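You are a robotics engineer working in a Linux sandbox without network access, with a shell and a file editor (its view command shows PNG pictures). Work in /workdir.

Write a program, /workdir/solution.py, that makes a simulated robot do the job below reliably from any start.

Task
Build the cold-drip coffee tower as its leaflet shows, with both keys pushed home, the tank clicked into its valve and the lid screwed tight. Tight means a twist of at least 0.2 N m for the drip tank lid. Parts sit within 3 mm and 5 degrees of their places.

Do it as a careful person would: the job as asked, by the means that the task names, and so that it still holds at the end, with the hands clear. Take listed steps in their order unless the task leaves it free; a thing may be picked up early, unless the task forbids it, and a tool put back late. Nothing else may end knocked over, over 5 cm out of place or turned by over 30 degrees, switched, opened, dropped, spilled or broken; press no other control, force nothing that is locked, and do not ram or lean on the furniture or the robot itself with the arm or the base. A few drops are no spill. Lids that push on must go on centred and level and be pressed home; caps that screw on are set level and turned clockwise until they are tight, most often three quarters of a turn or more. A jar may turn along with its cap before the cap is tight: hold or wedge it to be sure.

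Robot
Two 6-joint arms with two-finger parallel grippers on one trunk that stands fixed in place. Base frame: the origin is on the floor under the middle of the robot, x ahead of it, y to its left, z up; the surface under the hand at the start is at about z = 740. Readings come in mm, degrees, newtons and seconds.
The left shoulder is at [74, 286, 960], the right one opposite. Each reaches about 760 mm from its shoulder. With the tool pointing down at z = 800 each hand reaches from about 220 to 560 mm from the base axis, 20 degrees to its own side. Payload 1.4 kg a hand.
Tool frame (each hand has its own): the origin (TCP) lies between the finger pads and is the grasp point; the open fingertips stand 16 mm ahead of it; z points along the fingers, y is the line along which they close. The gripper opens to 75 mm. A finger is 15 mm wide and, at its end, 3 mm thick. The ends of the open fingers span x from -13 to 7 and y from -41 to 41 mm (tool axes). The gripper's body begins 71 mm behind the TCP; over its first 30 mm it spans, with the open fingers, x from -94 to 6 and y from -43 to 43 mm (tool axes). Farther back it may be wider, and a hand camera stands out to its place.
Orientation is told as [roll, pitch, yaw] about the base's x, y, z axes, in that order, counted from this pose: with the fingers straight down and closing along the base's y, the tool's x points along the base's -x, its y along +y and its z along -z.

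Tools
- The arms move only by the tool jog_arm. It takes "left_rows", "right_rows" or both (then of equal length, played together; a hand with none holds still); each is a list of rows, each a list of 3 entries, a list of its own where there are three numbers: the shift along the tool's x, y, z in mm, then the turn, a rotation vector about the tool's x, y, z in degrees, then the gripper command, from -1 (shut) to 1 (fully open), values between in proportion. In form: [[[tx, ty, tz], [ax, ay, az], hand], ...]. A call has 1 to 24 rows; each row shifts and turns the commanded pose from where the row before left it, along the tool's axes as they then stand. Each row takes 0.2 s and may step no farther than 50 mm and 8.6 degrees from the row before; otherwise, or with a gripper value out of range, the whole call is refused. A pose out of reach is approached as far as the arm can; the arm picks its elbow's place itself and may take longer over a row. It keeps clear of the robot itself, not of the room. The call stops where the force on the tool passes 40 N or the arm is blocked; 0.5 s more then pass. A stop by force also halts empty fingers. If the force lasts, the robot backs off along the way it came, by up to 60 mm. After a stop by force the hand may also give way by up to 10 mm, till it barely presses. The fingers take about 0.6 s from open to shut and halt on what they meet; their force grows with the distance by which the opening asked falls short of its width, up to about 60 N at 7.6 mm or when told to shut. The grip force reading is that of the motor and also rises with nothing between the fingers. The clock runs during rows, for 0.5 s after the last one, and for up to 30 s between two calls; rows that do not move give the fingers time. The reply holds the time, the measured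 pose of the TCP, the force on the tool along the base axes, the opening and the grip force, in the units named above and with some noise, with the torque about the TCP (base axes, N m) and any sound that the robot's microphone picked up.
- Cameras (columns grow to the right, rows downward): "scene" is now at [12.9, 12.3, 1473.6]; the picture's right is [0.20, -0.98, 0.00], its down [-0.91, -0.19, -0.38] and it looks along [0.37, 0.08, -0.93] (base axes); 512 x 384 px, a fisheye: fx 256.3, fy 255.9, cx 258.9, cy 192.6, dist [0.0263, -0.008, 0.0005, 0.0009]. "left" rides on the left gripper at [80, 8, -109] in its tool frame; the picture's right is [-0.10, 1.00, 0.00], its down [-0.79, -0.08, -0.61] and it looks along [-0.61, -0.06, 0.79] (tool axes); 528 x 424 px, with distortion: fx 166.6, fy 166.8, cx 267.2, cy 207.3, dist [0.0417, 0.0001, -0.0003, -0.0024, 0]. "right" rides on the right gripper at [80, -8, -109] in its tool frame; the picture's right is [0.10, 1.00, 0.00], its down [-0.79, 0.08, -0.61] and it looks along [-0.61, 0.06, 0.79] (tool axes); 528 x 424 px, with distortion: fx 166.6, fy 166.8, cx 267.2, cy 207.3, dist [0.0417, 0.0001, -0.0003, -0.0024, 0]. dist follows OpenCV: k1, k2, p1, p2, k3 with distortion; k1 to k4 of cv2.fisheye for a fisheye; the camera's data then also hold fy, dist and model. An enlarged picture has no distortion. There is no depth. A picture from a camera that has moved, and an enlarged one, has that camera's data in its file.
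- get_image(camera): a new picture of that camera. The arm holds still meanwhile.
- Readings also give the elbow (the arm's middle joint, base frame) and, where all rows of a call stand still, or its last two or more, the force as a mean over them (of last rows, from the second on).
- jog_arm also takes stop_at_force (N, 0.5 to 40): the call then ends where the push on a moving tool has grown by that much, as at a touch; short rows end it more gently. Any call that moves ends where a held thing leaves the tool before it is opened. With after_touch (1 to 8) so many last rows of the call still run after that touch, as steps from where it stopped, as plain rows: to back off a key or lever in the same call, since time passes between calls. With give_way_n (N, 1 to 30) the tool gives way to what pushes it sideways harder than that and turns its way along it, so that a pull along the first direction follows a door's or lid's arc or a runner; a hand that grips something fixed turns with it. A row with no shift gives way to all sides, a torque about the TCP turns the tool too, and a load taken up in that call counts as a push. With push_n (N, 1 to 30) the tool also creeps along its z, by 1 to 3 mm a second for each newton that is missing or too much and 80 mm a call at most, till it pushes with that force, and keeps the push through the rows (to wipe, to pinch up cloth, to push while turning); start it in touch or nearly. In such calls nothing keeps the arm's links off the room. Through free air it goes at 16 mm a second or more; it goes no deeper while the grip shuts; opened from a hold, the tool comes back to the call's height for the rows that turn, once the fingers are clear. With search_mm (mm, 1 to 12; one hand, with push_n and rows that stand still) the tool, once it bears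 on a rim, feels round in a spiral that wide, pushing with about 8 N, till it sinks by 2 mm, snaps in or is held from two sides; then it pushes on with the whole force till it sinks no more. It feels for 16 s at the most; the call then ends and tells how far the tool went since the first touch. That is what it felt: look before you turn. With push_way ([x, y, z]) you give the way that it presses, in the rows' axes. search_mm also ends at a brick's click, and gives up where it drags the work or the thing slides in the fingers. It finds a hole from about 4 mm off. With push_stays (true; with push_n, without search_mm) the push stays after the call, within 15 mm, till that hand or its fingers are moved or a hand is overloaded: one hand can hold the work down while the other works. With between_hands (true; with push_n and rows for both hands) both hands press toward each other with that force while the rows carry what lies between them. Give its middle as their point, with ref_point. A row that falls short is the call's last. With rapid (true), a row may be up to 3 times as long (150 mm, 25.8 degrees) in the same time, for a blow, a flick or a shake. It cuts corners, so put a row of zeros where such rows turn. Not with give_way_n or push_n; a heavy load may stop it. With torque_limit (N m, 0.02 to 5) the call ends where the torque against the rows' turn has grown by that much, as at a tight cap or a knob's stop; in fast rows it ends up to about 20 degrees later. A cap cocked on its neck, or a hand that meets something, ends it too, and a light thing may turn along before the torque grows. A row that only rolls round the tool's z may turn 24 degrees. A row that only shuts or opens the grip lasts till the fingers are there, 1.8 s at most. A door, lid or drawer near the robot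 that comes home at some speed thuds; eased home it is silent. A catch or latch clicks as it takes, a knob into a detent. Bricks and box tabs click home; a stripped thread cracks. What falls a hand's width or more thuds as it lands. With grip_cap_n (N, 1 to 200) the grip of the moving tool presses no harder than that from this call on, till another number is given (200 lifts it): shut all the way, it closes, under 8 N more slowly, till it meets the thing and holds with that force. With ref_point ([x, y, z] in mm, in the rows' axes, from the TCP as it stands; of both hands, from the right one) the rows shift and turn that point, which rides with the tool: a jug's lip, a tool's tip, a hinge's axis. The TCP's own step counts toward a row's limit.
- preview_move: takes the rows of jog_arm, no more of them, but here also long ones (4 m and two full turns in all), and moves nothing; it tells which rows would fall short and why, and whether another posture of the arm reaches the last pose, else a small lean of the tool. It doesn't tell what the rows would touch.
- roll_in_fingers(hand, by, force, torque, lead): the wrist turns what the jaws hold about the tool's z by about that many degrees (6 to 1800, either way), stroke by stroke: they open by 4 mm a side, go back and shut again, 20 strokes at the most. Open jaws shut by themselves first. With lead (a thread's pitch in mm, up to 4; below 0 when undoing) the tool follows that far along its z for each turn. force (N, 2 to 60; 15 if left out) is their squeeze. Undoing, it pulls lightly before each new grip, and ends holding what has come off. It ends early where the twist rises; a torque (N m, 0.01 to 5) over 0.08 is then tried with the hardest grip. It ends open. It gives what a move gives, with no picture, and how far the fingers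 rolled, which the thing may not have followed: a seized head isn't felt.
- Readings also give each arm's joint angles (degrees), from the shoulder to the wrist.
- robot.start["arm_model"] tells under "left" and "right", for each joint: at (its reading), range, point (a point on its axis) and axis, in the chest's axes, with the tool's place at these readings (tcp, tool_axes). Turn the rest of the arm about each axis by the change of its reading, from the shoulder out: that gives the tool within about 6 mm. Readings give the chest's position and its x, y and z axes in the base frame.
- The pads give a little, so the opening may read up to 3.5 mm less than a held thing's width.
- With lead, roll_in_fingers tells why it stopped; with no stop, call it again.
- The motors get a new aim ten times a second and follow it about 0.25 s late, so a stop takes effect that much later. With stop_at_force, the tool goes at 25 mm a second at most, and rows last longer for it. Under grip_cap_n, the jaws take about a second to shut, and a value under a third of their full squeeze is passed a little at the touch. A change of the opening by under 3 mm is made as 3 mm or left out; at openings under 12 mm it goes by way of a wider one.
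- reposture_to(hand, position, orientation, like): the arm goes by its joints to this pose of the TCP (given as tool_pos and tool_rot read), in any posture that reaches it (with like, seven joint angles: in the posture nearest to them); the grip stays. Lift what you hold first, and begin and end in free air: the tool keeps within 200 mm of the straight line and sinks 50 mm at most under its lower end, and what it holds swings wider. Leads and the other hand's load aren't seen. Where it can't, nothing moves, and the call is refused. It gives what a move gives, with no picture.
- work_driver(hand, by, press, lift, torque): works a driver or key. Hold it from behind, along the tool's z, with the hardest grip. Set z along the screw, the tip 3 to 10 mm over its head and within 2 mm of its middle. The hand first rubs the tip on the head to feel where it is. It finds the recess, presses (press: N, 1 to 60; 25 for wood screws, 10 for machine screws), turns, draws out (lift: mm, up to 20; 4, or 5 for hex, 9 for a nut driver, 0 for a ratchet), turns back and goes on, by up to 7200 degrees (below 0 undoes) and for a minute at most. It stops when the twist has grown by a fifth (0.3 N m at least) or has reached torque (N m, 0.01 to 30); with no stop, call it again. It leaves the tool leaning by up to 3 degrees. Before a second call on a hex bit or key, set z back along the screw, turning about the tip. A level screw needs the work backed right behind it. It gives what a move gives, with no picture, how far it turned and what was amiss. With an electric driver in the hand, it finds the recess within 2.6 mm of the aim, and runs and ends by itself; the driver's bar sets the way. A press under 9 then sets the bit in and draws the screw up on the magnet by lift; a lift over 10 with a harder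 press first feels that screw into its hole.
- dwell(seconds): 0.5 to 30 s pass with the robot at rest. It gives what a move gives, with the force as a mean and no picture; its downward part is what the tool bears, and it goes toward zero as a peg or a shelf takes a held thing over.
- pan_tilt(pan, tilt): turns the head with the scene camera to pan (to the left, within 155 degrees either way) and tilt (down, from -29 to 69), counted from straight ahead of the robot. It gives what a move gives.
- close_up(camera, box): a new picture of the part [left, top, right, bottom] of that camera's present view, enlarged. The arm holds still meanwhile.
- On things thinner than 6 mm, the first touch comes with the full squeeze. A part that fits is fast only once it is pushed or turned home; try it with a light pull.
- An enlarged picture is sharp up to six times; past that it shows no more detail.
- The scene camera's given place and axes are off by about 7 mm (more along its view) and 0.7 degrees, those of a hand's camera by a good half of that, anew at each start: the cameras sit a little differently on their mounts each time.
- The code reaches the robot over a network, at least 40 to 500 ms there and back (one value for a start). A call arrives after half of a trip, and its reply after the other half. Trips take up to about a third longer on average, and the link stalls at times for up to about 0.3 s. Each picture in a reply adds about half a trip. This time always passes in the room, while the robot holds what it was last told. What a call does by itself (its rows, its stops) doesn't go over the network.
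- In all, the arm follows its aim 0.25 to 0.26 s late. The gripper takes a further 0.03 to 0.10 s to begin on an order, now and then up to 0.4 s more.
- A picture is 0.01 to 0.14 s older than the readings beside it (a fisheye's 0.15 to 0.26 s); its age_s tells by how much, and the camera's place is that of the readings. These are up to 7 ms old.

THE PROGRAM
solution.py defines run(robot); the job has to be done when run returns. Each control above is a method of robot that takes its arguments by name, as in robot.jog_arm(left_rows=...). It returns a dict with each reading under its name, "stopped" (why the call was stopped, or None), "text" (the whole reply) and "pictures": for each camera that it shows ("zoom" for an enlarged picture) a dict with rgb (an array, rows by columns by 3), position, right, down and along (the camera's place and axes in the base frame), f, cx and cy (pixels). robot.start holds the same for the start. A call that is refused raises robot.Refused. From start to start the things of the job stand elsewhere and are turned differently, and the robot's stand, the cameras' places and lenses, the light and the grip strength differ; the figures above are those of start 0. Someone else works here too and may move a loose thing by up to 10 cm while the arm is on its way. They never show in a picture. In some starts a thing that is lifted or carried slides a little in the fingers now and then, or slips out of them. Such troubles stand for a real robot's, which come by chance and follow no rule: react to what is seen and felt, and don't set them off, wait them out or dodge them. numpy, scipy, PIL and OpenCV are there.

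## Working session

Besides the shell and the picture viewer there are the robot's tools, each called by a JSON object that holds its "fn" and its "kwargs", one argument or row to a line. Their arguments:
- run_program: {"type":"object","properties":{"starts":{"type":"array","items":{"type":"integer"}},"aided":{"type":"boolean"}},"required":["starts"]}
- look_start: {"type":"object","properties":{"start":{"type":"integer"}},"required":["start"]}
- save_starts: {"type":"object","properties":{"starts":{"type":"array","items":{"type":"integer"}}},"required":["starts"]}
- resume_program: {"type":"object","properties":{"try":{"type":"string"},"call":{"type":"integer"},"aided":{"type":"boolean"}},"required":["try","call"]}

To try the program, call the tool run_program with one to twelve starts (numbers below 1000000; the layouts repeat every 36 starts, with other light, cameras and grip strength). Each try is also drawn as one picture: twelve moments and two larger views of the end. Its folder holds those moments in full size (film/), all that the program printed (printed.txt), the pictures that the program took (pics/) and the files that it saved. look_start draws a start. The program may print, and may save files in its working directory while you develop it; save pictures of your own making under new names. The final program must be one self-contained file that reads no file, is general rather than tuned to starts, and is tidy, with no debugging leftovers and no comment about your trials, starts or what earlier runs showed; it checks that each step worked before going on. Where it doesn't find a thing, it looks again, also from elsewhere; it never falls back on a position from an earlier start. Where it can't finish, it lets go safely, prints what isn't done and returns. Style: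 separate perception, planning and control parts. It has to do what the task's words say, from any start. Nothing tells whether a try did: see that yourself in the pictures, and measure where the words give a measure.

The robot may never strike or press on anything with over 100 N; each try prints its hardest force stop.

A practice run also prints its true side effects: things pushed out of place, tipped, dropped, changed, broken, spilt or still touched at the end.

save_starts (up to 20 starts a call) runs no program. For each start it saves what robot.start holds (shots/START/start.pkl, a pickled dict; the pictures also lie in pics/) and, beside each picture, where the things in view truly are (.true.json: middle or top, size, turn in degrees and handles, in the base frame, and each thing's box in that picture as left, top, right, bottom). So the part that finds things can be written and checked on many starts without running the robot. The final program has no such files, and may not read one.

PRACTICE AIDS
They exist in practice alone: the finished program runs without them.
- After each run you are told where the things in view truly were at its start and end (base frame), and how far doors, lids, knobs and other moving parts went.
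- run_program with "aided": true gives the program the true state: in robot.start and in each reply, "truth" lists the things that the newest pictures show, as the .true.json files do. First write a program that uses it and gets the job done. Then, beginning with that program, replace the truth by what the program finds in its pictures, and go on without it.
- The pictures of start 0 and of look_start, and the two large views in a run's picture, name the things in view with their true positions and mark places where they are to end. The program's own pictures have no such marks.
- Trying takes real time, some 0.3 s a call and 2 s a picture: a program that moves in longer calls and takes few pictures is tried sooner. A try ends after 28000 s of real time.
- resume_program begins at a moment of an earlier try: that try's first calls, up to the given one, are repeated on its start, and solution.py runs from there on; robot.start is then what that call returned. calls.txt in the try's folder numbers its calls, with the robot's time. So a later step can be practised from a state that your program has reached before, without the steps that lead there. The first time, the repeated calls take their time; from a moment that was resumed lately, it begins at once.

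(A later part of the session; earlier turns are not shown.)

```bash
cd /workdir && ls -la src dev runs | head -100 && wc -l src/*.py && cat dev/mk.sh
```

```text
dev:
total 112
drwxr-xr-x 2 agent agent 4096 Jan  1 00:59 .
drwxr-xr-x 9 agent agent 4096 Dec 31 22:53 ..
-rw-r--r-- 1 agent agent 1567 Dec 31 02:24 cal1.py
-rw-r--r-- 1 agent agent 2172 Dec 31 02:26 cal2.py
-rw-r--r-- 1 agent agent 2010 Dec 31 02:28 cal3.py
-rw-r--r-- 1 agent agent 1369 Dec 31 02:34 cal4.py
-rw-r--r-- 1 agent agent 6651 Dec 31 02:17 dims.py
-rw-r--r-- 1 agent agent 1236 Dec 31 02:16 dv.py
-rw-r--r-- 1 agent agent 2122 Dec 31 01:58 ex1.py
-rw-r--r-- 1 agent agent 1992 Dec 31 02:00 ex2.py
-rw-r--r-- 1 agent agent 1766 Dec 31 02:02 ex3.py
-rw-r--r-- 1 agent agent 3702 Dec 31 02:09 ex4.py
-rw-r--r-- 1 agent agent 1455 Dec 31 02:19 ex5.py
-rw-r--r-- 1 agent agent 1321 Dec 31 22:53 ex6.py
-rw-r--r-- 1 agent agent  342 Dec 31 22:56 ex7.py
-rw-r--r-- 1 agent agent 2258 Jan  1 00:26 ex8.py
-rw-r--r-- 1 agent agent 3691 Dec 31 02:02 exlib.py
-rw-r--r-- 1 agent agent 1697 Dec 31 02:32 fing.py
-rw-r--r-- 1 agent agent  908 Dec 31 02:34 gover.py
-rw-r--r-- 1 agent agent 2480 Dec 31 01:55 kin.py
-rw-r--r-- 1 agent agent 1346 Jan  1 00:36 layouts.py
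-rwxr-xr-x 1 agent agent  300 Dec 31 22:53 mk.sh
-rw-r--r-- 1 agent agent  659 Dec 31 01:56 mont.py
-rw-r--r-- 1 agent agent 1324 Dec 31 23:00 tfind.py
-rw-r--r-- 1 agent agent 2315 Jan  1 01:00 tplan.py
-rw-r--r-- 1 agent agent  832 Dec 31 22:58 truth.py
-rw-r--r-- 1 agent agent 1851 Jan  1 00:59 why.py

runs:
total 88
drwxr-xr-x 22 agent agent 4096 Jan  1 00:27 .
drwxr-xr-x  9 agent agent 4096 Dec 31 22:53 ..
drwxr-xr-x  4 agent agent 4096 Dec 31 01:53 002_start0
drwxr-xr-x  4 agent agent 4096 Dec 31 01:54 003_start0
drwxr-xr-x  4 agent agent 4096 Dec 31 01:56 004_start0
drwxr-xr-x  4 agent agent 4096 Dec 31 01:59 005_start0
drwxr-xr-x  4 agent agent 4096 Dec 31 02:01 006_start0
drwxr-xr-x  4 agent agent 4096 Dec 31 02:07 007_start0
drwxr-xr-x  4 agent agent 4096 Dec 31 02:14 008_start0
drwxr-xr-x  4 agent agent 4096 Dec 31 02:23 010_start0
drwxr-xr-x  4 agent agent 4096 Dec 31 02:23 010_start7
drwxr-xr-x  4 agent agent 4096 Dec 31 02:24 010_start9
drwxr-xr-x  4 agent agent 4096 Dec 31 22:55 013_start0
drwxr-xr-x  4 agent agent 4096 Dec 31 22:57 014_start1
drwxr-xr-x  4 agent agent 4096 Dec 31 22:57 014_start11
drwxr-xr-x  4 agent agent 4096 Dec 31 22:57 014_start13
drwxr-xr-x  4 agent agent 4096 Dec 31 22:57 014_start16
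drwxr-xr-x  4 agent agent 4096 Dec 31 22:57 014_start2
drwxr-xr-x  4 agent agent 4096 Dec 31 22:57 014_start3
drwxr-xr-x  4 agent agent 4096 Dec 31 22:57 014_start5
drwxr-xr-x  4 agent agent 4096 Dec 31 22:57 014_start8
drwxr-xr-x  4 agent agent 4096 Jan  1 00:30 015_start0

src:
total 132
drwxr-xr-x 2 agent agent  4096 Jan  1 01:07 .
drwxr-xr-x 9 agent agent  4096 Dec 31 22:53 ..
-rw-r--r-- 1 agent agent   396 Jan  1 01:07 00_head.py
-rw-r--r-- 1 agent agent  5149 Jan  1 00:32 10_geometry.py
-rw-r--r-- 1 agent agent 10703 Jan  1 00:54 20_shapes.py
-rw-r--r-- 1 agent agent 10003 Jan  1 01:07 30_robot.py
-rw-r--r-- 1 agent agent  2944 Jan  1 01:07 35_scene.py
-rw-r--r-- 1 agent agent 11178 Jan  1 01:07 40_fit.py
-rw-r--r-- 1 agent agent 10776 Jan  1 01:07 45_find.py
-rw-r--r-- 1 agent agent  9614 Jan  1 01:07 47_eyes.py
-rw-r--r-- 1 agent agent 11149 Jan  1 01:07 50_space.py
-rw-r--r-- 1 agent agent 18367 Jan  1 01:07 55_grasps.py
-rw-r--r-- 1 agent agent  5895 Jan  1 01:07 60_driver.py
-rw-r--r-- 1 agent agent  4960 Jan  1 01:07 70_hands.py
    14 src/00_head.py
   164 src/10_geometry.py
   227 src/20_shapes.py
   196 src/30_robot.py
    69 src/35_scene.py
   204 src/40_fit.py
   195 src/45_find.py
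   182 src/47_eyes.py
   230 src/50_space.py
   353 src/55_grasps.py
   127 src/60_driver.py
   113 src/70_hands.py
  2074 total
#!/bin/bash
# usage: mk.sh SECONDS file...   (development build with a watchdog)
t=$1; shift
{ echo "import faulthandler,sys; faulthandler.dump_traceback_later($t, exit=True, file=open('watchdog.txt','w'))"; cat "$@"; } > /workdir/solution.py
python3 -m py_compile /workdir/solution.py && echo built
```

```bash
cd /workdir && cat src/00_head.py src/10_geometry.py src/20_shapes.py
```

```text
"""Builds the cold-drip coffee tower with two arms.

The file has five parts: geometry, models (the parts and the robot), perception,
planning and control. Lengths are in mm, angles in degrees, forces in newtons.
"""
import itertools
import math

import cv2
import numpy as np
from scipy.linalg import block_diag
from scipy.spatial import ConvexHull
from scipy.spatial.transform import Rotation


# =============================================================================
# Geometry
# =============================================================================

X, Y, Z = np.eye(3)
DEGREE = math.pi / 180


def unit(v):
    v = np.asarray(v, float)
    return v / np.maximum(np.linalg.norm(v, axis=-1, keepdims=True), 1e-12)


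def norm(v):
    return float(np.linalg.norm(v))


def wrap(angle):
    return (angle + 180.0) % 360.0 - 180.0


def sind(angle):
    return np.sin(angle * DEGREE)


def cosd(angle):
    return np.cos(angle * DEGREE)


def azimuth(v):
    return float(np.degrees(np.arctan2(v[1], v[0])))


def angle_between(a, b):
    return float(np.degrees(np.arccos(np.clip(unit(a) @ unit(b), -1.0, 1.0))))


def rot(vector):
    return Rotation.from_rotvec(np.asarray(vector, float), degrees=True).as_matrix()


def rotvec(R):
    return Rotation.from_matrix(R).as_rotvec(degrees=True)


def rx(angle):
    c, s = math.cos(angle * DEGREE), math.sin(angle * DEGREE)
    return np.array([[1.0, 0.0, 0.0], [0.0, c, -s], [0.0, s, c]])


def ry(angle):
    c, s = math.cos(angle * DEGREE), math.sin(angle * DEGREE)
    return np.array([[c, 0.0, s], [0.0, 1.0, 0.0], [-s, 0.0, c]])


def rz(angle):
    c, s = math.cos(angle * DEGREE), math.sin(angle * DEGREE)
    return np.array([[c, -s, 0.0], [s, c, 0.0], [0.0, 0.0, 1.0]])


def turn_onto(a, b):
    """The least rotation that takes direction a to direction b."""
    axis = np.cross(a, b)
    if norm(axis) < 1e-9:
        axis = np.cross(a, X if abs(a[0]) < 0.9 else Y)
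    return rot(unit(axis) * angle_between(a, b))


class Pose:
    """A place p and axes R (as columns)."""

    def __init__(self, p=(0.0, 0.0, 0.0), R=None):
        self.p = np.array(p, float)
        self.R = np.eye(3) if R is None else np.array(R, float)

    def __matmul__(self, other):
        return Pose(self.p + self.R @ other.p, self.R @ other.R)

    def __call__(self, points):
        return np.asarray(points, float) @ self.R.T + self.p

    def local(self, points):
        return (np.asarray(points, float) - self.p) @ self.R

    def inv(self):
        return Pose(-self.R.T @ self.p, self.R.T)

    def shifted(self, shift):
        return Pose(self.p + shift, self.R)

    def turned(self, R, about):
        return Pose(about + R @ (self.p - about), R @ self.R)

    def stepped(self, step):
        """This pose after a shift and a turn (six numbers) in its own axes."""
        return self @ Pose(step[:3], rot(step[3:]))

    def step_to(self, other):
        return np.r_[self.local(other.p), rotvec(self.R.T @ other.R)]

    def toward(self, other, share):
        return self.stepped(self.step_to(other) * share)


class Frame:
    """A pose within a parent frame; with a shape it is a body that pictures can show."""

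    def __init__(self, pose, parent=None, shape=None, name=''):
        self.pose, self.parent, self.shape, self.name = pose, parent, shape, name

    def world(self):
        return self.pose if self.parent is None else self.parent.world() @ self.pose

    def chain(self):
        return [self] + ([] if self.parent is None else self.parent.chain())

    def put(self, world_pose):
        self.pose = world_pose if self.parent is None else self.parent.world().inv() @ world_pose

    def attach(self, parent):
        world_pose = self.world()
        self.parent = parent
        self.put(world_pose)


class Solid:
    """A convex body: the points x with normals @ x <= offsets. Its cloud dots its edges."""

    def __init__(self, corners, spacing=7.0):
        corners = np.asarray(corners, float)
        hull = ConvexHull(corners)
        planes = np.unique(hull.equations.round(4), axis=0)
        dots = [corners[hull.vertices]]
        for face, neighbours in enumerate(hull.neighbors):
            for k, other in enumerate(neighbours):
                if other > face and hull.equations[face, :3] @ hull.equations[other, :3] < 0.995:
                    a, b = corners[np.delete(hull.simplices[face], k)]
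                    dots.append(np.linspace(a, b, 2 + int(norm(b - a) / spacing / 1.3))[1:-1])
        self.cloud = np.vstack(dots)
        self.normals, self.offsets = planes[:, :3], -planes[:, 3]
        self.corners = corners
        self.middle = (corners.min(0) + corners.max(0)) / 2
        self.radius = np.linalg.norm(corners - self.middle, axis=1).max()

    def hides(self, eye, points, grow):
        """Whether the body, grown by so much, lies between the eye and each point."""
        room = self.offsets + grow - self.normals @ eye
        rate = (points - eye) @ self.normals.T
        rate = np.where(np.abs(rate) < 1e-9, 1e-9, rate)
        t = room / rate
        enter = np.where(rate < 0, t, 0.0).max(1)
        leave = np.where(rate > 0, t, 1.0).min(1)
        return np.maximum(enter, 0.0) < np.minimum(leave, 1.0)


def box(x, y, z, spacing=7.0):
    return Solid(list(itertools.product(x, y, z)), spacing)


def drum(*levels):
    """A round solid from its (radius, z) levels."""
    angles = np.arange(16) * 22.5
    return Solid([(r * cosd(a), r * sind(a), z) for r, z in levels for a in angles], spacing=9.0)


# =============================================================================
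# Models: the parts
# =============================================================================

TABLE = 740.0
STEP_EDGE, WHITE_LINE = 0, 1


class Shape:
    """What a thing looks like (its edges) and what room it takes (its solids)."""

    def __init__(self, solids, glass=False, spacing=2.5):
        self.solids, self.glass, self.spacing = solids, glass, spacing
        self.corners = np.vstack([s.corners for s in solids])
        self.middle = (self.corners.min(0) + self.corners.max(0)) / 2
        self.half = self.corners.max(0) - self.middle
        self.radius = np.linalg.norm(self.corners - self.middle, axis=1).max()
        self.cloud = np.vstack([s.cloud for s in solids])
        self.normals = np.vstack([s.normals for s in solids])
        self.offsets = np.concatenate([s.offsets for s in solids])
        self.firsts = np.cumsum([0] + [len(s.offsets) for s in solids[:-1]])
        self.samples = np.zeros((0, 13))
        self.flanks = []
        self.round = False

    def distance(self, points):
        return np.maximum.reduceat(points @ self.normals.T - self.offsets, self.firsts, axis=-1).min(-1)

    def core(self):
        """Points spread through the inside."""
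        random = np.random.default_rng(0)
        return np.vstack([0.3 * s.middle + 0.7 * s.cloud[random.integers(len(s.cloud), size=24 // len(self.solids))]
                          for s in self.solids])

    def add(self, points, tangents, face_a, face_b, kind=STEP_EDGE):
        columns = np.broadcast_arrays(points, unit(tangents), unit(face_a), unit(face_b))
        self.samples = np.vstack([self.samples, np.c_[np.hstack(columns), np.full(len(points), kind)]])

    def along(self, a, b):
        count = max(1, round(norm(b - a) / self.spacing))
        return a + (b - a) * ((np.arange(count) + 0.5) / count)[:, None]

    def prism(self, outline, low, high, hole=False, pose=Pose(), faces=(1, -1)):
        """Adds the edges of an anticlockwise outline that runs from z = low to z = high."""
        outline = np.c_[np.asarray(outline, float), np.zeros(len(outline))]
        sides = np.roll(outline, -1, 0) - outline
        outward = unit(np.cross(sides, Z))
        for i, (corner, side, out) in enumerate(zip(outline, sides, outward)):
            for face in faces:
                start = corner + Z * (high if face > 0 else low)
                self.add(pose(self.along(start, start + side)), pose.R @ side, pose.R @ Z * face,
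                         pose.R @ (Z * face if hole else out))
            if not hole and np.cross(outward[i - 1], out)[2] > 0.6:
                self.add(pose(self.along(corner + Z * low, corner + Z * high)), pose.R @ Z,
                         pose.R @ outward[i - 1], pose.R @ out)
        return self

    def circle(self, radius, z, face_a, face_b, kind=STEP_EDGE):
        """Adds a circle round the z axis; the faces beside it are given as (outward, up)."""
        count = max(12, round(2 * np.pi * radius / self.spacing))
        angles = np.arange(count) * 360.0 / count
        out = np.c_[cosd(angles), sind(angles), np.zeros(count)]
        self.add(out * radius + Z * z, np.cross(Z, out), out * face_a[0] + Z * face_a[1],
                 out * face_b[0] + Z * face_b[1], kind)
        return self

    def lathe(self, profile):
        """Adds the edges of an outer profile of (radius, z) points, from the bottom up."""
        self.round = True
        profile = np.array([(0.0, profile[0][1])] + list(profile) + [(0.0, profile[-1][1])])
        runs = np.diff(profile, axis=0)
        faces = unit(np.c_[runs[:, 1], -runs[:, 0]])
        for i in range(1, len(profile) - 1):
            if runs[i - 1][0] * runs[i][1] - runs[i - 1][1] * runs[i][0] > 0:
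                self.circle(*profile[i], faces[i - 1], faces[i])
            if runs[i][1] > 2.5:
                self.flanks.append((self.along(profile[i], profile[i + 1]), faces[i]))
        return self

    def edges(self, eye):
        """Points, tangents and kinds of the edges that face an eye (in the shape's axes)."""
        s = self.samples
        sight = unit(eye - s[:, :3])
        s = s[np.maximum((sight * s[:, 6:9]).sum(1), (sight * s[:, 9:12]).sum(1)) > 0.04]
        points, tangents, kinds = [s[:, :3]], [s[:, 3:6]], [s[:, 12]]
        for levels, (out, up) in self.flanks:
            cosine = (out * levels[0, 0] - up * (eye[2] - levels[0, 1])) / max(out * norm(eye[:2]), 1e-6)
            if abs(cosine) > 0.95:
                continue
            for side in (-1, 1):
                radial = rz(azimuth(eye) + side * np.degrees(np.arccos(cosine))) @ X
                points.append(levels[:, :1] * radial + levels[:, 1:] * Z)
                tangents.append(np.tile(out * Z - up * radial, (len(levels), 1)))
                kinds.append(np.full(len(levels), STEP_EDGE))
        return np.vstack(points), np.vstack(tangents), np.concatenate(kinds)


def rectangle(length, width, x=0.0, y=0.0, corner=0.0):
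    points = []
    for k, (sx, sy) in enumerate(((1, 1), (-1, 1), (-1, -1), (1, -1))):
        for a in (90 * k + np.linspace(0, 90, 5) if corner else [0.0]):
            points.append((x + sx * (length / 2 - corner) + corner * cosd(a),
                           y + sy * (width / 2 - corner) + corner * sind(a)))
    return points


def mirrored(half):
    """An outline from its right half, listed from the bottom up."""
    return list(half) + [(-x, y) for x, y in reversed(half)]


SLOT_X = 58.0
FLAT = (0, 1)
UPRIGHT_SIDE = (1, 0)


def base_shape():
    shape = Shape([box((-94, 94), (-60, 60), (0, 24)), box((-100, 100), (-54, 54), (0, 24))])
    shape.prism(rectangle(200, 120, corner=8), 2, 24, faces=(1,))
    for side in (-1, 1):
        shape.prism(rectangle(12.6, 40.6, x=side * SLOT_X), 2, 24, hole=True, faces=(1,))
    return shape.circle(29.8, 24, FLAT, FLAT)


def shelf_shape(width, slot, hole):
    half = width / 2
    shape = Shape([box((-84, 84), (-half, half), (0, 10)), box((-90, 90), (6 - half, half - 6), (0, 10))])
    shape.prism(rectangle(180, width, corner=8), 0, 10)
    for side in (-1, 1):
        shape.prism(rectangle(13, slot, x=side * SLOT_X), 0, 10, hole=True)
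    return shape.circle(hole, 10, FLAT, FLAT).circle(hole, 0, (0, -1), (0, -1))


def upright_shape():
    """Width along x, thickness along y, the tenon's end at z = 0."""
    shape = Shape([box((-20, 20), (-6, 6), (0, 18.5)), box((-28, 28), (-6, 6), (18.5, 121.5)),
                   box((-18, 18), (-6, 6), (121.5, 241.5)), box((-11, 11), (-6, 6), (241.5, 275.5))])
    steps = [(20, 0), (20, 18.5), (28, 18.5), (28, 121.7), (18, 121.7), (18, 242), (11, 242), (11, 276)]
    shape.prism(mirrored(steps), -6, 6, pose=Pose(R=rx(90)))
    return shape.prism(rectangle(10.2, 9.5, y=257), -6, 6, hole=True, pose=Pose(R=rx(90)))


def key_shape():
    """The shank points along -x."""
    shape = Shape([box((7, 21), (-8, 8), (0, 22)), box((-20, 7), (-4.6, 4.6), (0, 8.4))], spacing=1.5)
    shape.prism(rectangle(14, 16, x=14), 0, 22)
    return shape.prism([(7, 4.65), (-17, 4.65), (-21, 3), (-21, -3), (-17, -4.65), (7, -4.65)], 0, 8.4)


def with_rings(shape, radius, *heights):
    for z in heights:
        shape.circle(radius + 0.1, z, UPRIGHT_SIDE, UPRIGHT_SIDE, WHITE_LINE)
    return shape


def carafe_shape():
    shape = Shape([drum((29, 0), (29, 50), (21, 63)), drum((21, 63), (21, 72))], glass=True)
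    shape.lathe([(27, 0), (29, 2), (29, 50), (21, 63), (21, 72)])
    return with_rings(shape.circle(17.9, 72, FLAT, FLAT).circle(26.4, 4, FLAT, FLAT), 29, 22.2, 40.2)


def chamber_shape():
    shape = Shape([drum((26, 20), (26, 80)), drum((11.7, 0), (11.7, 20))], glass=True)
    shape.lathe([(10.2, 0), (11.7, 1.5), (11.7, 20), (26, 20), (26, 80)])
    return with_rings(shape.circle(23, 80, FLAT, FLAT).circle(23, 23, FLAT, FLAT), 26, 49.8)


def tank_shape():
    shape = Shape([drum((11, 14.3), (29, 25.7), (29, 80.3), (25.5, 83.6)), drum((25.5, 83.6), (25.5, 96)),
                   drum((11, 0), (11, 14.3))], glass=True)
    shape.lathe([(9.5, 0), (11, 1.5), (11, 14.3), (29, 25.7), (29, 80.3), (25.5, 83.6), (25.5, 96)])
    for z in (3.9, 6.5):
        shape.circle(11.3, z, UPRIGHT_SIDE, UPRIGHT_SIDE)
    return with_rings(shape, 29, 41.4, 58.8, 76.2)


def plug_shape(plug, plug_height, top, height):
    shape = Shape([drum((top, plug_height), (top, height)), drum((plug - 1.8, 0), (plug, 2), (plug, plug_height))])
    return shape.lathe([(plug - 1.8, 0), (plug, 2), (plug, plug_height), (top, plug_height), (top, height)])


def valve_shape():
    shape = Shape([drum((16, 26), (16, 44)), drum((3.1, 0), (7.9, 5.7), (7.9, 26))], spacing=1.8)
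    return shape.lathe([(3.1, 0), (7.9, 5.7), (7.9, 26), (16, 26), (16, 44)]).circle(12.4, 44, FLAT, FLAT)


def filter_shape():
    shape = Shape([drum((22, 0), (22, 2.5)), drum((3.9, 2.5), (3.9, 74))])
    return shape.lathe([(22, 0), (22, 2.5), (3.9, 2.5), (3.9, 73), (2, 74)]).circle(18.9, 2.5, FLAT, FLAT)


SHAPES = {
    'base': base_shape(),
    'carafe': carafe_shape(),
    'funnel': plug_shape(17.2, 8, 24, 19),
    'upright': upright_shape(),
    'wide shelf': shelf_shape(58, 37, 12.5),
    'chamber': chamber_shape(),
    'filter': filter_shape(),
    'spreader': plug_shape(22.2, 7, 28, 17).circle(26.4, 17, FLAT, FLAT),
    'narrow shelf': shelf_shape(44, 23, 8.4),
    'key': key_shape(),
    'valve': valve_shape(),
    'tank': tank_shape(),
    'lid': Shape([drum((29, 0), (29, 14))]).lathe([(29, 0), (29, 12.5), (27.5, 14)]),
}
COLOURS = {'base': 'wood', 'carafe': 'glass', 'funnel': 'black', 'upright': 'wood', 'wide shelf': 'wood',
           'chamber': 'glass', 'filter': 'steel', 'spreader': 'red', 'narrow shelf': 'wood', 'key': 'pale',
           'valve': 'brass', 'tank': 'glass', 'lid': 'black'}

RACKED = ('upright', 'wide shelf')

# The ways a part can rest, the usual one first.
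STANDING, LYING, UPTURNED = np.eye(3), ry(90), ry(180)
RESTS = {'base': [STANDING], 'carafe': [STANDING, LYING, UPTURNED], 'funnel': [STANDING, UPTURNED],
         'upright': [rx(90), LYING], 'wide shelf': [STANDING], 'chamber': [STANDING, LYING, UPTURNED],
         'filter': [STANDING, ry(104)], 'spreader': [STANDING, UPTURNED], 'narrow shelf': [STANDING],
         'key': [STANDING, rx(90), rx(-90), LYING], 'valve': [STANDING, LYING, ry(68), UPTURNED],
         'tank': [LYING, UPTURNED, STANDING], 'lid': [STANDING, UPTURNED]}


def resting(shape, R, x=0.0, y=0.0):
    """The pose of a shape that lies on the table with axes R and its middle over (x, y)."""
    middle = R @ shape.middle
    return Pose((x - middle[0], y - middle[1], TABLE - (shape.corners @ R[2]).min()), R)
```

```bash
cd /workdir && cat src/30_robot.py src/35_scene.py
```

```text
# =============================================================================
# Models: the robot
# =============================================================================

DOWN = np.diag([-1.0, 1.0, -1.0])
OPEN = 75.0
JOINT_LOW = np.array([-148.0, -88.0, 22.0, -88.0, 2.0, -118.0])
JOINT_HIGH = np.array([173.0, 118.0, 175.0, 88.0, 178.0, 118.0])
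SHOULDER, UPPER_ARM, FOREARM, FOREARM_RISE, WRIST, HAND, HAND_OFFSET = 20.0, 264.0, 245.0, 60.0, 74.0, 166.3, 44.0


def tool_axes(roll, pitch, yaw):
    return rz(yaw) @ ry(pitch) @ rx(roll) @ DOWN


def finger_shape(side):
    """A finger in tool axes, with its gripping face at y = 0."""
    def slab(*levels):
        return Solid([(x, side * y, z) for z, back, inner, outer in levels for x in (back, 7) for y in (inner, outer)], 6.0)

    return Shape([slab((16, -6, 0, 2.5), (10, -12, 0, 3.5), (-12, -28, 0, 7.5)),
                  slab((-12, -28, 0, 7.5), (-42, -53, 1, 19)),
                  slab((-42, -53, 1, 19), (-56, -94, 1, 24), (-72, -94, 1, 24))])


def palm_shape(side):
    motor = [(-HAND_OFFSET + 32 * cosd(a), 32 * sind(a), z) for a in range(0, 360, 45) for z in (-88, -195)]
    camera = [(x, side * 9 + y, z) for y in (-12, 12) for x, z in ((101, -122), (88, -138), (71, -126), (84, -108))]
    return Shape([box((-94, 7), (-43, 43), (-88, -65)), Solid(motor), box((-94, -70), (-16, 16), (-110, -88)),
                  box((-15, 80), (side * 6 - 6, side * 6 + 6), (-131, -120)), Solid(camera)])


def limb_shape(*knots):
    """A link of the arm, round its (x, y, z, radius) knots."""
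    ball = unit([d for d in itertools.product((-1, 0, 1), repeat=3) if 0 < np.abs(d).sum() < 3])
    return Shape([Solid(np.vstack([np.add(k[:3], 1.05 * k[3] * ball) for k in knots]), spacing=40.0)])


FINGERS = [finger_shape(1), finger_shape(-1)]
PALMS = {side: palm_shape(side) for side in (1, -1)}
LIMBS = [limb_shape((0, 0, 0, 45), (0, 0, UPPER_ARM, 45)),
         limb_shape((0, 0, 0, 42), (60, 0, FOREARM_RISE, 38), (FOREARM, 0, FOREARM_RISE, 38)),
         limb_shape((0, 0, 0, 36), (60, 0, -WRIST, 36), (0, 0, -WRIST, 30))]
TRUNK = Shape([box((-100, 135), (-370, 370), (800, 960), 60.0), box((-50, 60), (-45, 55), (960, 1500), 60.0)])


class Arm:
    """An arm's kinematics, its learnt errors and the frames that ride on it.

    The errors are, in this order: the joints' offsets, their sag for each N m of load, their play,
    the shift and turn of the arm's foot, and the shift and turn of the camera on its mount.
    """

    OFFSET, SAG, PLAY, FOOT, MOUNT = (slice(k, k + 6) for k in range(0, 30, 6))
    USUAL = np.r_[0.2, 0.5, -0.2, 0, 0.4, 0, 0, 0.04, 0.04, 0.35, 0.6, 0, -0.125, -0.02, -0.01, -0.01, -0.05, -0.03,
                  0, 0, 4, 0, -1, 0, np.zeros(6)]
    DOUBT = np.r_[0.6, 0.5, 0.7, 3, 1.2, 2.5, 0, 0.01, 0.08, 0.2, 0.3, 0, 0.02, 0.01, 0.01, 0.01, 0.02, 0.01,
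                  18, 16, 3, 0.2, 0.4, 1.0, 4.5, 3.5, 6.5, 0.35, 0.35, 0.35]
    WORKPLACE = np.array([420.0, 0.0, TABLE])

    def __init__(self, name):
        self.name, self.side = name, 1 if name == 'left' else -1
        self.foot = np.array([60.0, 300.0 * self.side, 960.0])
        self.tool = Frame(Pose(), shape=PALMS[self.side], name=name + ' hand')
        self.mount = Frame(Pose(), self.tool)
        self.grip = Frame(Pose(), self.tool)
        self.fingers = [Frame(Pose(), self.tool, shape, name + ' finger') for shape in FINGERS]
        self.limbs = [Frame(Pose(), None, shape, name + ' limb') for shape in LIMBS]
        self.lens = np.array([80.0, 8.0 * self.side, -109.0])
        self.q, self.lag = None, np.zeros(6)
        self.reading, self.opening, self.held = Pose(), OPEN, None
        self.learn(self.USUAL.copy(), np.diag(self.DOUBT ** 2))

    def learn(self, errors, covariance):
        self.errors, self.covariance = errors, covariance
        self.mount.pose = Pose().stepped(errors[self.MOUNT])
        self.untrim()

    def calibrate(self, sightings):
        """Learns the errors from (angles, lag, true pose of the camera's mount, its covariance)."""
        prior = np.diag(self.DOUBT ** 2)
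        for _ in range(3):
            slopes, misses = [], []
            for q, lag, seen_at, _ in sightings:
                slopes.append(self.slopes(q, lag))
                miss = (self.place(q, lag) @ self.mount.pose).step_to(seen_at)
                misses.append(miss + slopes[-1] @ (self.errors - self.USUAL))
            slopes = np.vstack(slopes)
            gain = prior @ slopes.T @ np.linalg.inv(slopes @ prior @ slopes.T + block_diag(*[s[3] for s in sightings]))
            self.learn(self.USUAL + gain @ np.concatenate(misses), prior - gain @ slopes @ prior)

    def regrip(self):
        """Moves what a fit has learnt of the grip into the pose of the held part."""
        self.held.pose, self.grip.pose = self.grip.pose @ self.held.pose, Pose()

    def trim(self):
        """Makes the kinematics agree, hereabouts, with the place that pictures gave the tool."""
        self.stand = self.tool.pose @ self.place(self.q, self.lag).inv() @ self.stand

    def untrim(self):
        self.stand = Pose(self.WORKPLACE).stepped(self.errors[self.FOOT]) @ Pose(-self.WORKPLACE)
        if self.q is not None:
            self.tool.pose = self.place(self.q, self.lag)

    def note(self, reading, opening):
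        """Takes in a reading of the tool's pose and of the opening."""
        q = self.inverse(reading, stretch=True)
        if self.q is not None:
            self.lag = np.clip(self.lag + (q - self.q) / 0.15, -1, 1)
        self.q, self.reading, self.opening = q, reading, opening
        self.tool.pose = self.place(q, self.lag)
        for finger, side in zip(self.fingers, (1, -1)):
            finger.pose = Pose(Y * side * opening / 2)
        for limb, pose in zip(self.limbs, self.limb_poses(q)):
            limb.pose = pose

    def bodies(self):
        return [self.tool] + self.fingers + self.limbs

    def limb_poses(self, q):
        points, plane = self.links(q)[1], rz(-self.side * q[0])
        pitches = q[1], q[1] + q[2] - 90, q[1] + q[2] + q[3] - 180
        return [self.stand @ Pose(point, plane @ ry(pitch)) for point, pitch in zip(points[1:4], pitches)]

    def links(self, q):
        """The tool's pose, and a point on each joint's axis with that axis, for an ideal arm."""
        plane = rz(-self.side * q[0])
        shoulder = self.foot + SHOULDER * plane[:, 0]
        elbow = shoulder + plane @ ry(q[1])[:, 2] * UPPER_ARM
        wrist = elbow + plane @ ry(q[1] + q[2] - 90) @ (FOREARM, 0, FOREARM_RISE)
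        bent = plane @ ry(q[1] + q[2] + q[3] - 180)
        knuckle = wrist - WRIST * bent[:, 2]
        hand = bent @ rx(self.side * (q[4] - 90)) @ rz(self.side * q[5])
        tool = Pose(knuckle + hand @ (-HAND_OFFSET, 0, -HAND), hand @ DOWN)
        return (tool, np.array([self.foot, shoulder, elbow, wrist, knuckle, knuckle]),
                np.array([-self.side * Z, *[plane[:, 1]] * 3, self.side * bent[:, 0], self.side * hand[:, 2]]))

    def forward(self, q):
        return self.links(q)[0]

    def inverse(self, pose, stretch=False):
        """The joint angles of an ideal arm for a pose of the tool, or None beyond its reach."""
        x, y, z = pose.p - pose.R @ (HAND_OFFSET, 0, HAND) - self.foot
        heading = math.degrees(math.atan2(y, x))
        hand = rz(-heading) @ pose.R @ DOWN
        pitch = math.atan2(hand[0, 2], hand[2, 2])
        out, up = math.hypot(x, y) - SHOULDER + WRIST * math.sin(pitch), z + WRIST * math.cos(pitch)
        forearm = math.hypot(FOREARM, FOREARM_RISE)
        cosine = (out ** 2 + up ** 2 - UPPER_ARM ** 2 - forearm ** 2) / (2 * UPPER_ARM * forearm)
        if abs(cosine) > 1 and not stretch:
            return None
        bend = math.acos(max(-1.0, min(1.0, cosine)))
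        lean = math.atan2(out, up) - math.atan2(forearm * math.sin(bend), UPPER_ARM + forearm * math.cos(bend))
        elbow = bend + math.atan2(FOREARM_RISE, FOREARM)
        return np.array([-self.side * heading, math.degrees(lean), math.degrees(elbow),
                         wrap(math.degrees(pitch - lean - elbow) + 180),
                         90 - self.side * math.degrees(math.asin(max(-1.0, min(1.0, hand[1, 2])))),
                         self.side * math.degrees(math.atan2(hand[1, 0], hand[1, 1]))])

    @staticmethod
    def load(q):
        """The torque of the arm's own weight on each joint."""
        pitch = q[1] + q[2] + q[3] - 180
        wrist = -sind(pitch) * (0.8 + 0.53 * sind(q[4]))
        elbow = wrist + 4.2 * sind(q[1] + q[2]) - 1.03 * cosd(q[1] + q[2])
        return np.array([0, elbow + 7.0 * sind(q[1]), elbow, wrist, 0.53 * cosd(pitch) * cosd(q[4]), 0])

    def bend(self, q, lag=0.0):
        return self.errors[self.OFFSET] + self.errors[self.SAG] * self.load(q) + self.errors[self.PLAY] * lag

    def place(self, q, lag=0.0):
        """Where the tool truly is when the motors stand at q."""
        return self.stand @ self.forward(q + self.bend(q, lag))

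    def solve(self, pose):
        """The motor angles that truly bring the tool to a pose, or None beyond its reach."""
        q = self.inverse(self.stand.inv() @ pose)
        return None if q is None else q - self.bend(q - self.errors[self.OFFSET])

    def slopes(self, q, lag):
        """How the true pose of the camera's mount (a step in the tool's axes) changes with the errors."""
        tool, points, axes = self.links(q + self.bend(q))

        def turning(about, directions):
            return np.c_[np.radians(np.cross(directions, tool.p - about)) @ tool.R, directions @ tool.R].T

        joints = turning(points, axes)
        return np.hstack([joints, joints * self.load(q), joints * lag, np.vstack([tool.R.T, np.zeros((3, 3))]),
                          turning(self.WORKPLACE, np.eye(3)), np.eye(6)])


def joint_room(q):
    """Degrees between these joint angles and the nearest limit."""
    return -99.0 if q is None else float(min((q - JOINT_LOW).min(), (JOINT_HIGH - q).min()))


# =============================================================================
# Models: the tower and the scene
# =============================================================================

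class Seat:
    """A place in the tower, in the base's axes, for a kind of part; hosts are the kinds of part that it goes into.

    The part goes in along way, meets its first rim at depth before its place, and is let go at short before it.
    """

    def __init__(self, kind, hosts, place, depth, turn=0.0, way=-Z, short=0.0):
        self.kind, self.hosts, self.pose = kind, hosts, Pose(place, rz(turn))
        self.depth, self.way, self.short = depth, way, short
        self.part = None


def tower_seats():
    """The seats, step by step as the leaflet shows them; those of one step may be filled in any order."""
    return [[Seat('carafe', ['base'], 18 * Z, 6)],
            [Seat('funnel', ['carafe'], 82 * Z, 8)],
            [Seat('upright', ['base'], (side * SLOT_X, 0, 5.5), 18.5, 90) for side in (1, -1)],
            [Seat('wide shelf', ['upright'], 127.2 * Z, 154.3)],
            [Seat('chamber', ['wide shelf'], 117.2 * Z, 20)],
            [Seat('filter', ['chamber', 'upright'], 140.2 * Z, 57, short=5)],
            [Seat('spreader', ['chamber', 'filter', 'upright'], 190.2 * Z, 24, short=5)],
            [Seat('narrow shelf', ['upright'], 247.5 * Z, 34)],
            [Seat('key', ['upright', 'narrow shelf'], (side * (SLOT_X - 1), 0, 258.3), 28, 90 - 90 * side, -side * X, 10)
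             for side in (1, -1)],
            [Seat('valve', ['narrow shelf'], 231.5 * Z, 26, short=3)],
            [Seat('tank', ['valve', 'narrow shelf'], 261.5 * Z, 14)]]


def symmetries(kind):
    """The turns that leave a part as it was."""
    step = 15 if SHAPES[kind].round else 360 if kind == 'key' else 180
    return [Pose(R=rz(a)) for a in range(0, 360, step)]


class Scene:
    """What is known of the robot and the things before it."""

    def __init__(self):
        self.left, self.right = self.arms = [Arm('left'), Arm('right')]
        self.trunk = Frame(Pose(), shape=TRUNK, name='trunk')
        self.parts, self.base, self.clutter = [], None, None

    def other(self, arm):
        return self.right if arm is self.left else self.left

    def bodies(self):
        return self.parts + self.left.bodies() + self.right.bodies() + [self.trunk]

    def loose(self, kind=None):
        """The parts that lie on the table, waiting to be used."""
        return [p for p in self.parts if p.parent is None and p is not self.base and kind in (None, p.name)]

    def built(self, *kinds):
        """The parts of these kinds that are in the tower."""
        return [p for p in self.carried(self.base) if p.name in kinds]

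    def carried(self, frame):
        """The parts that move with a frame."""
        return [p for p in self.parts if frame in p.chain()]


class Trouble(Exception):
    """A step didn't work out."""
```

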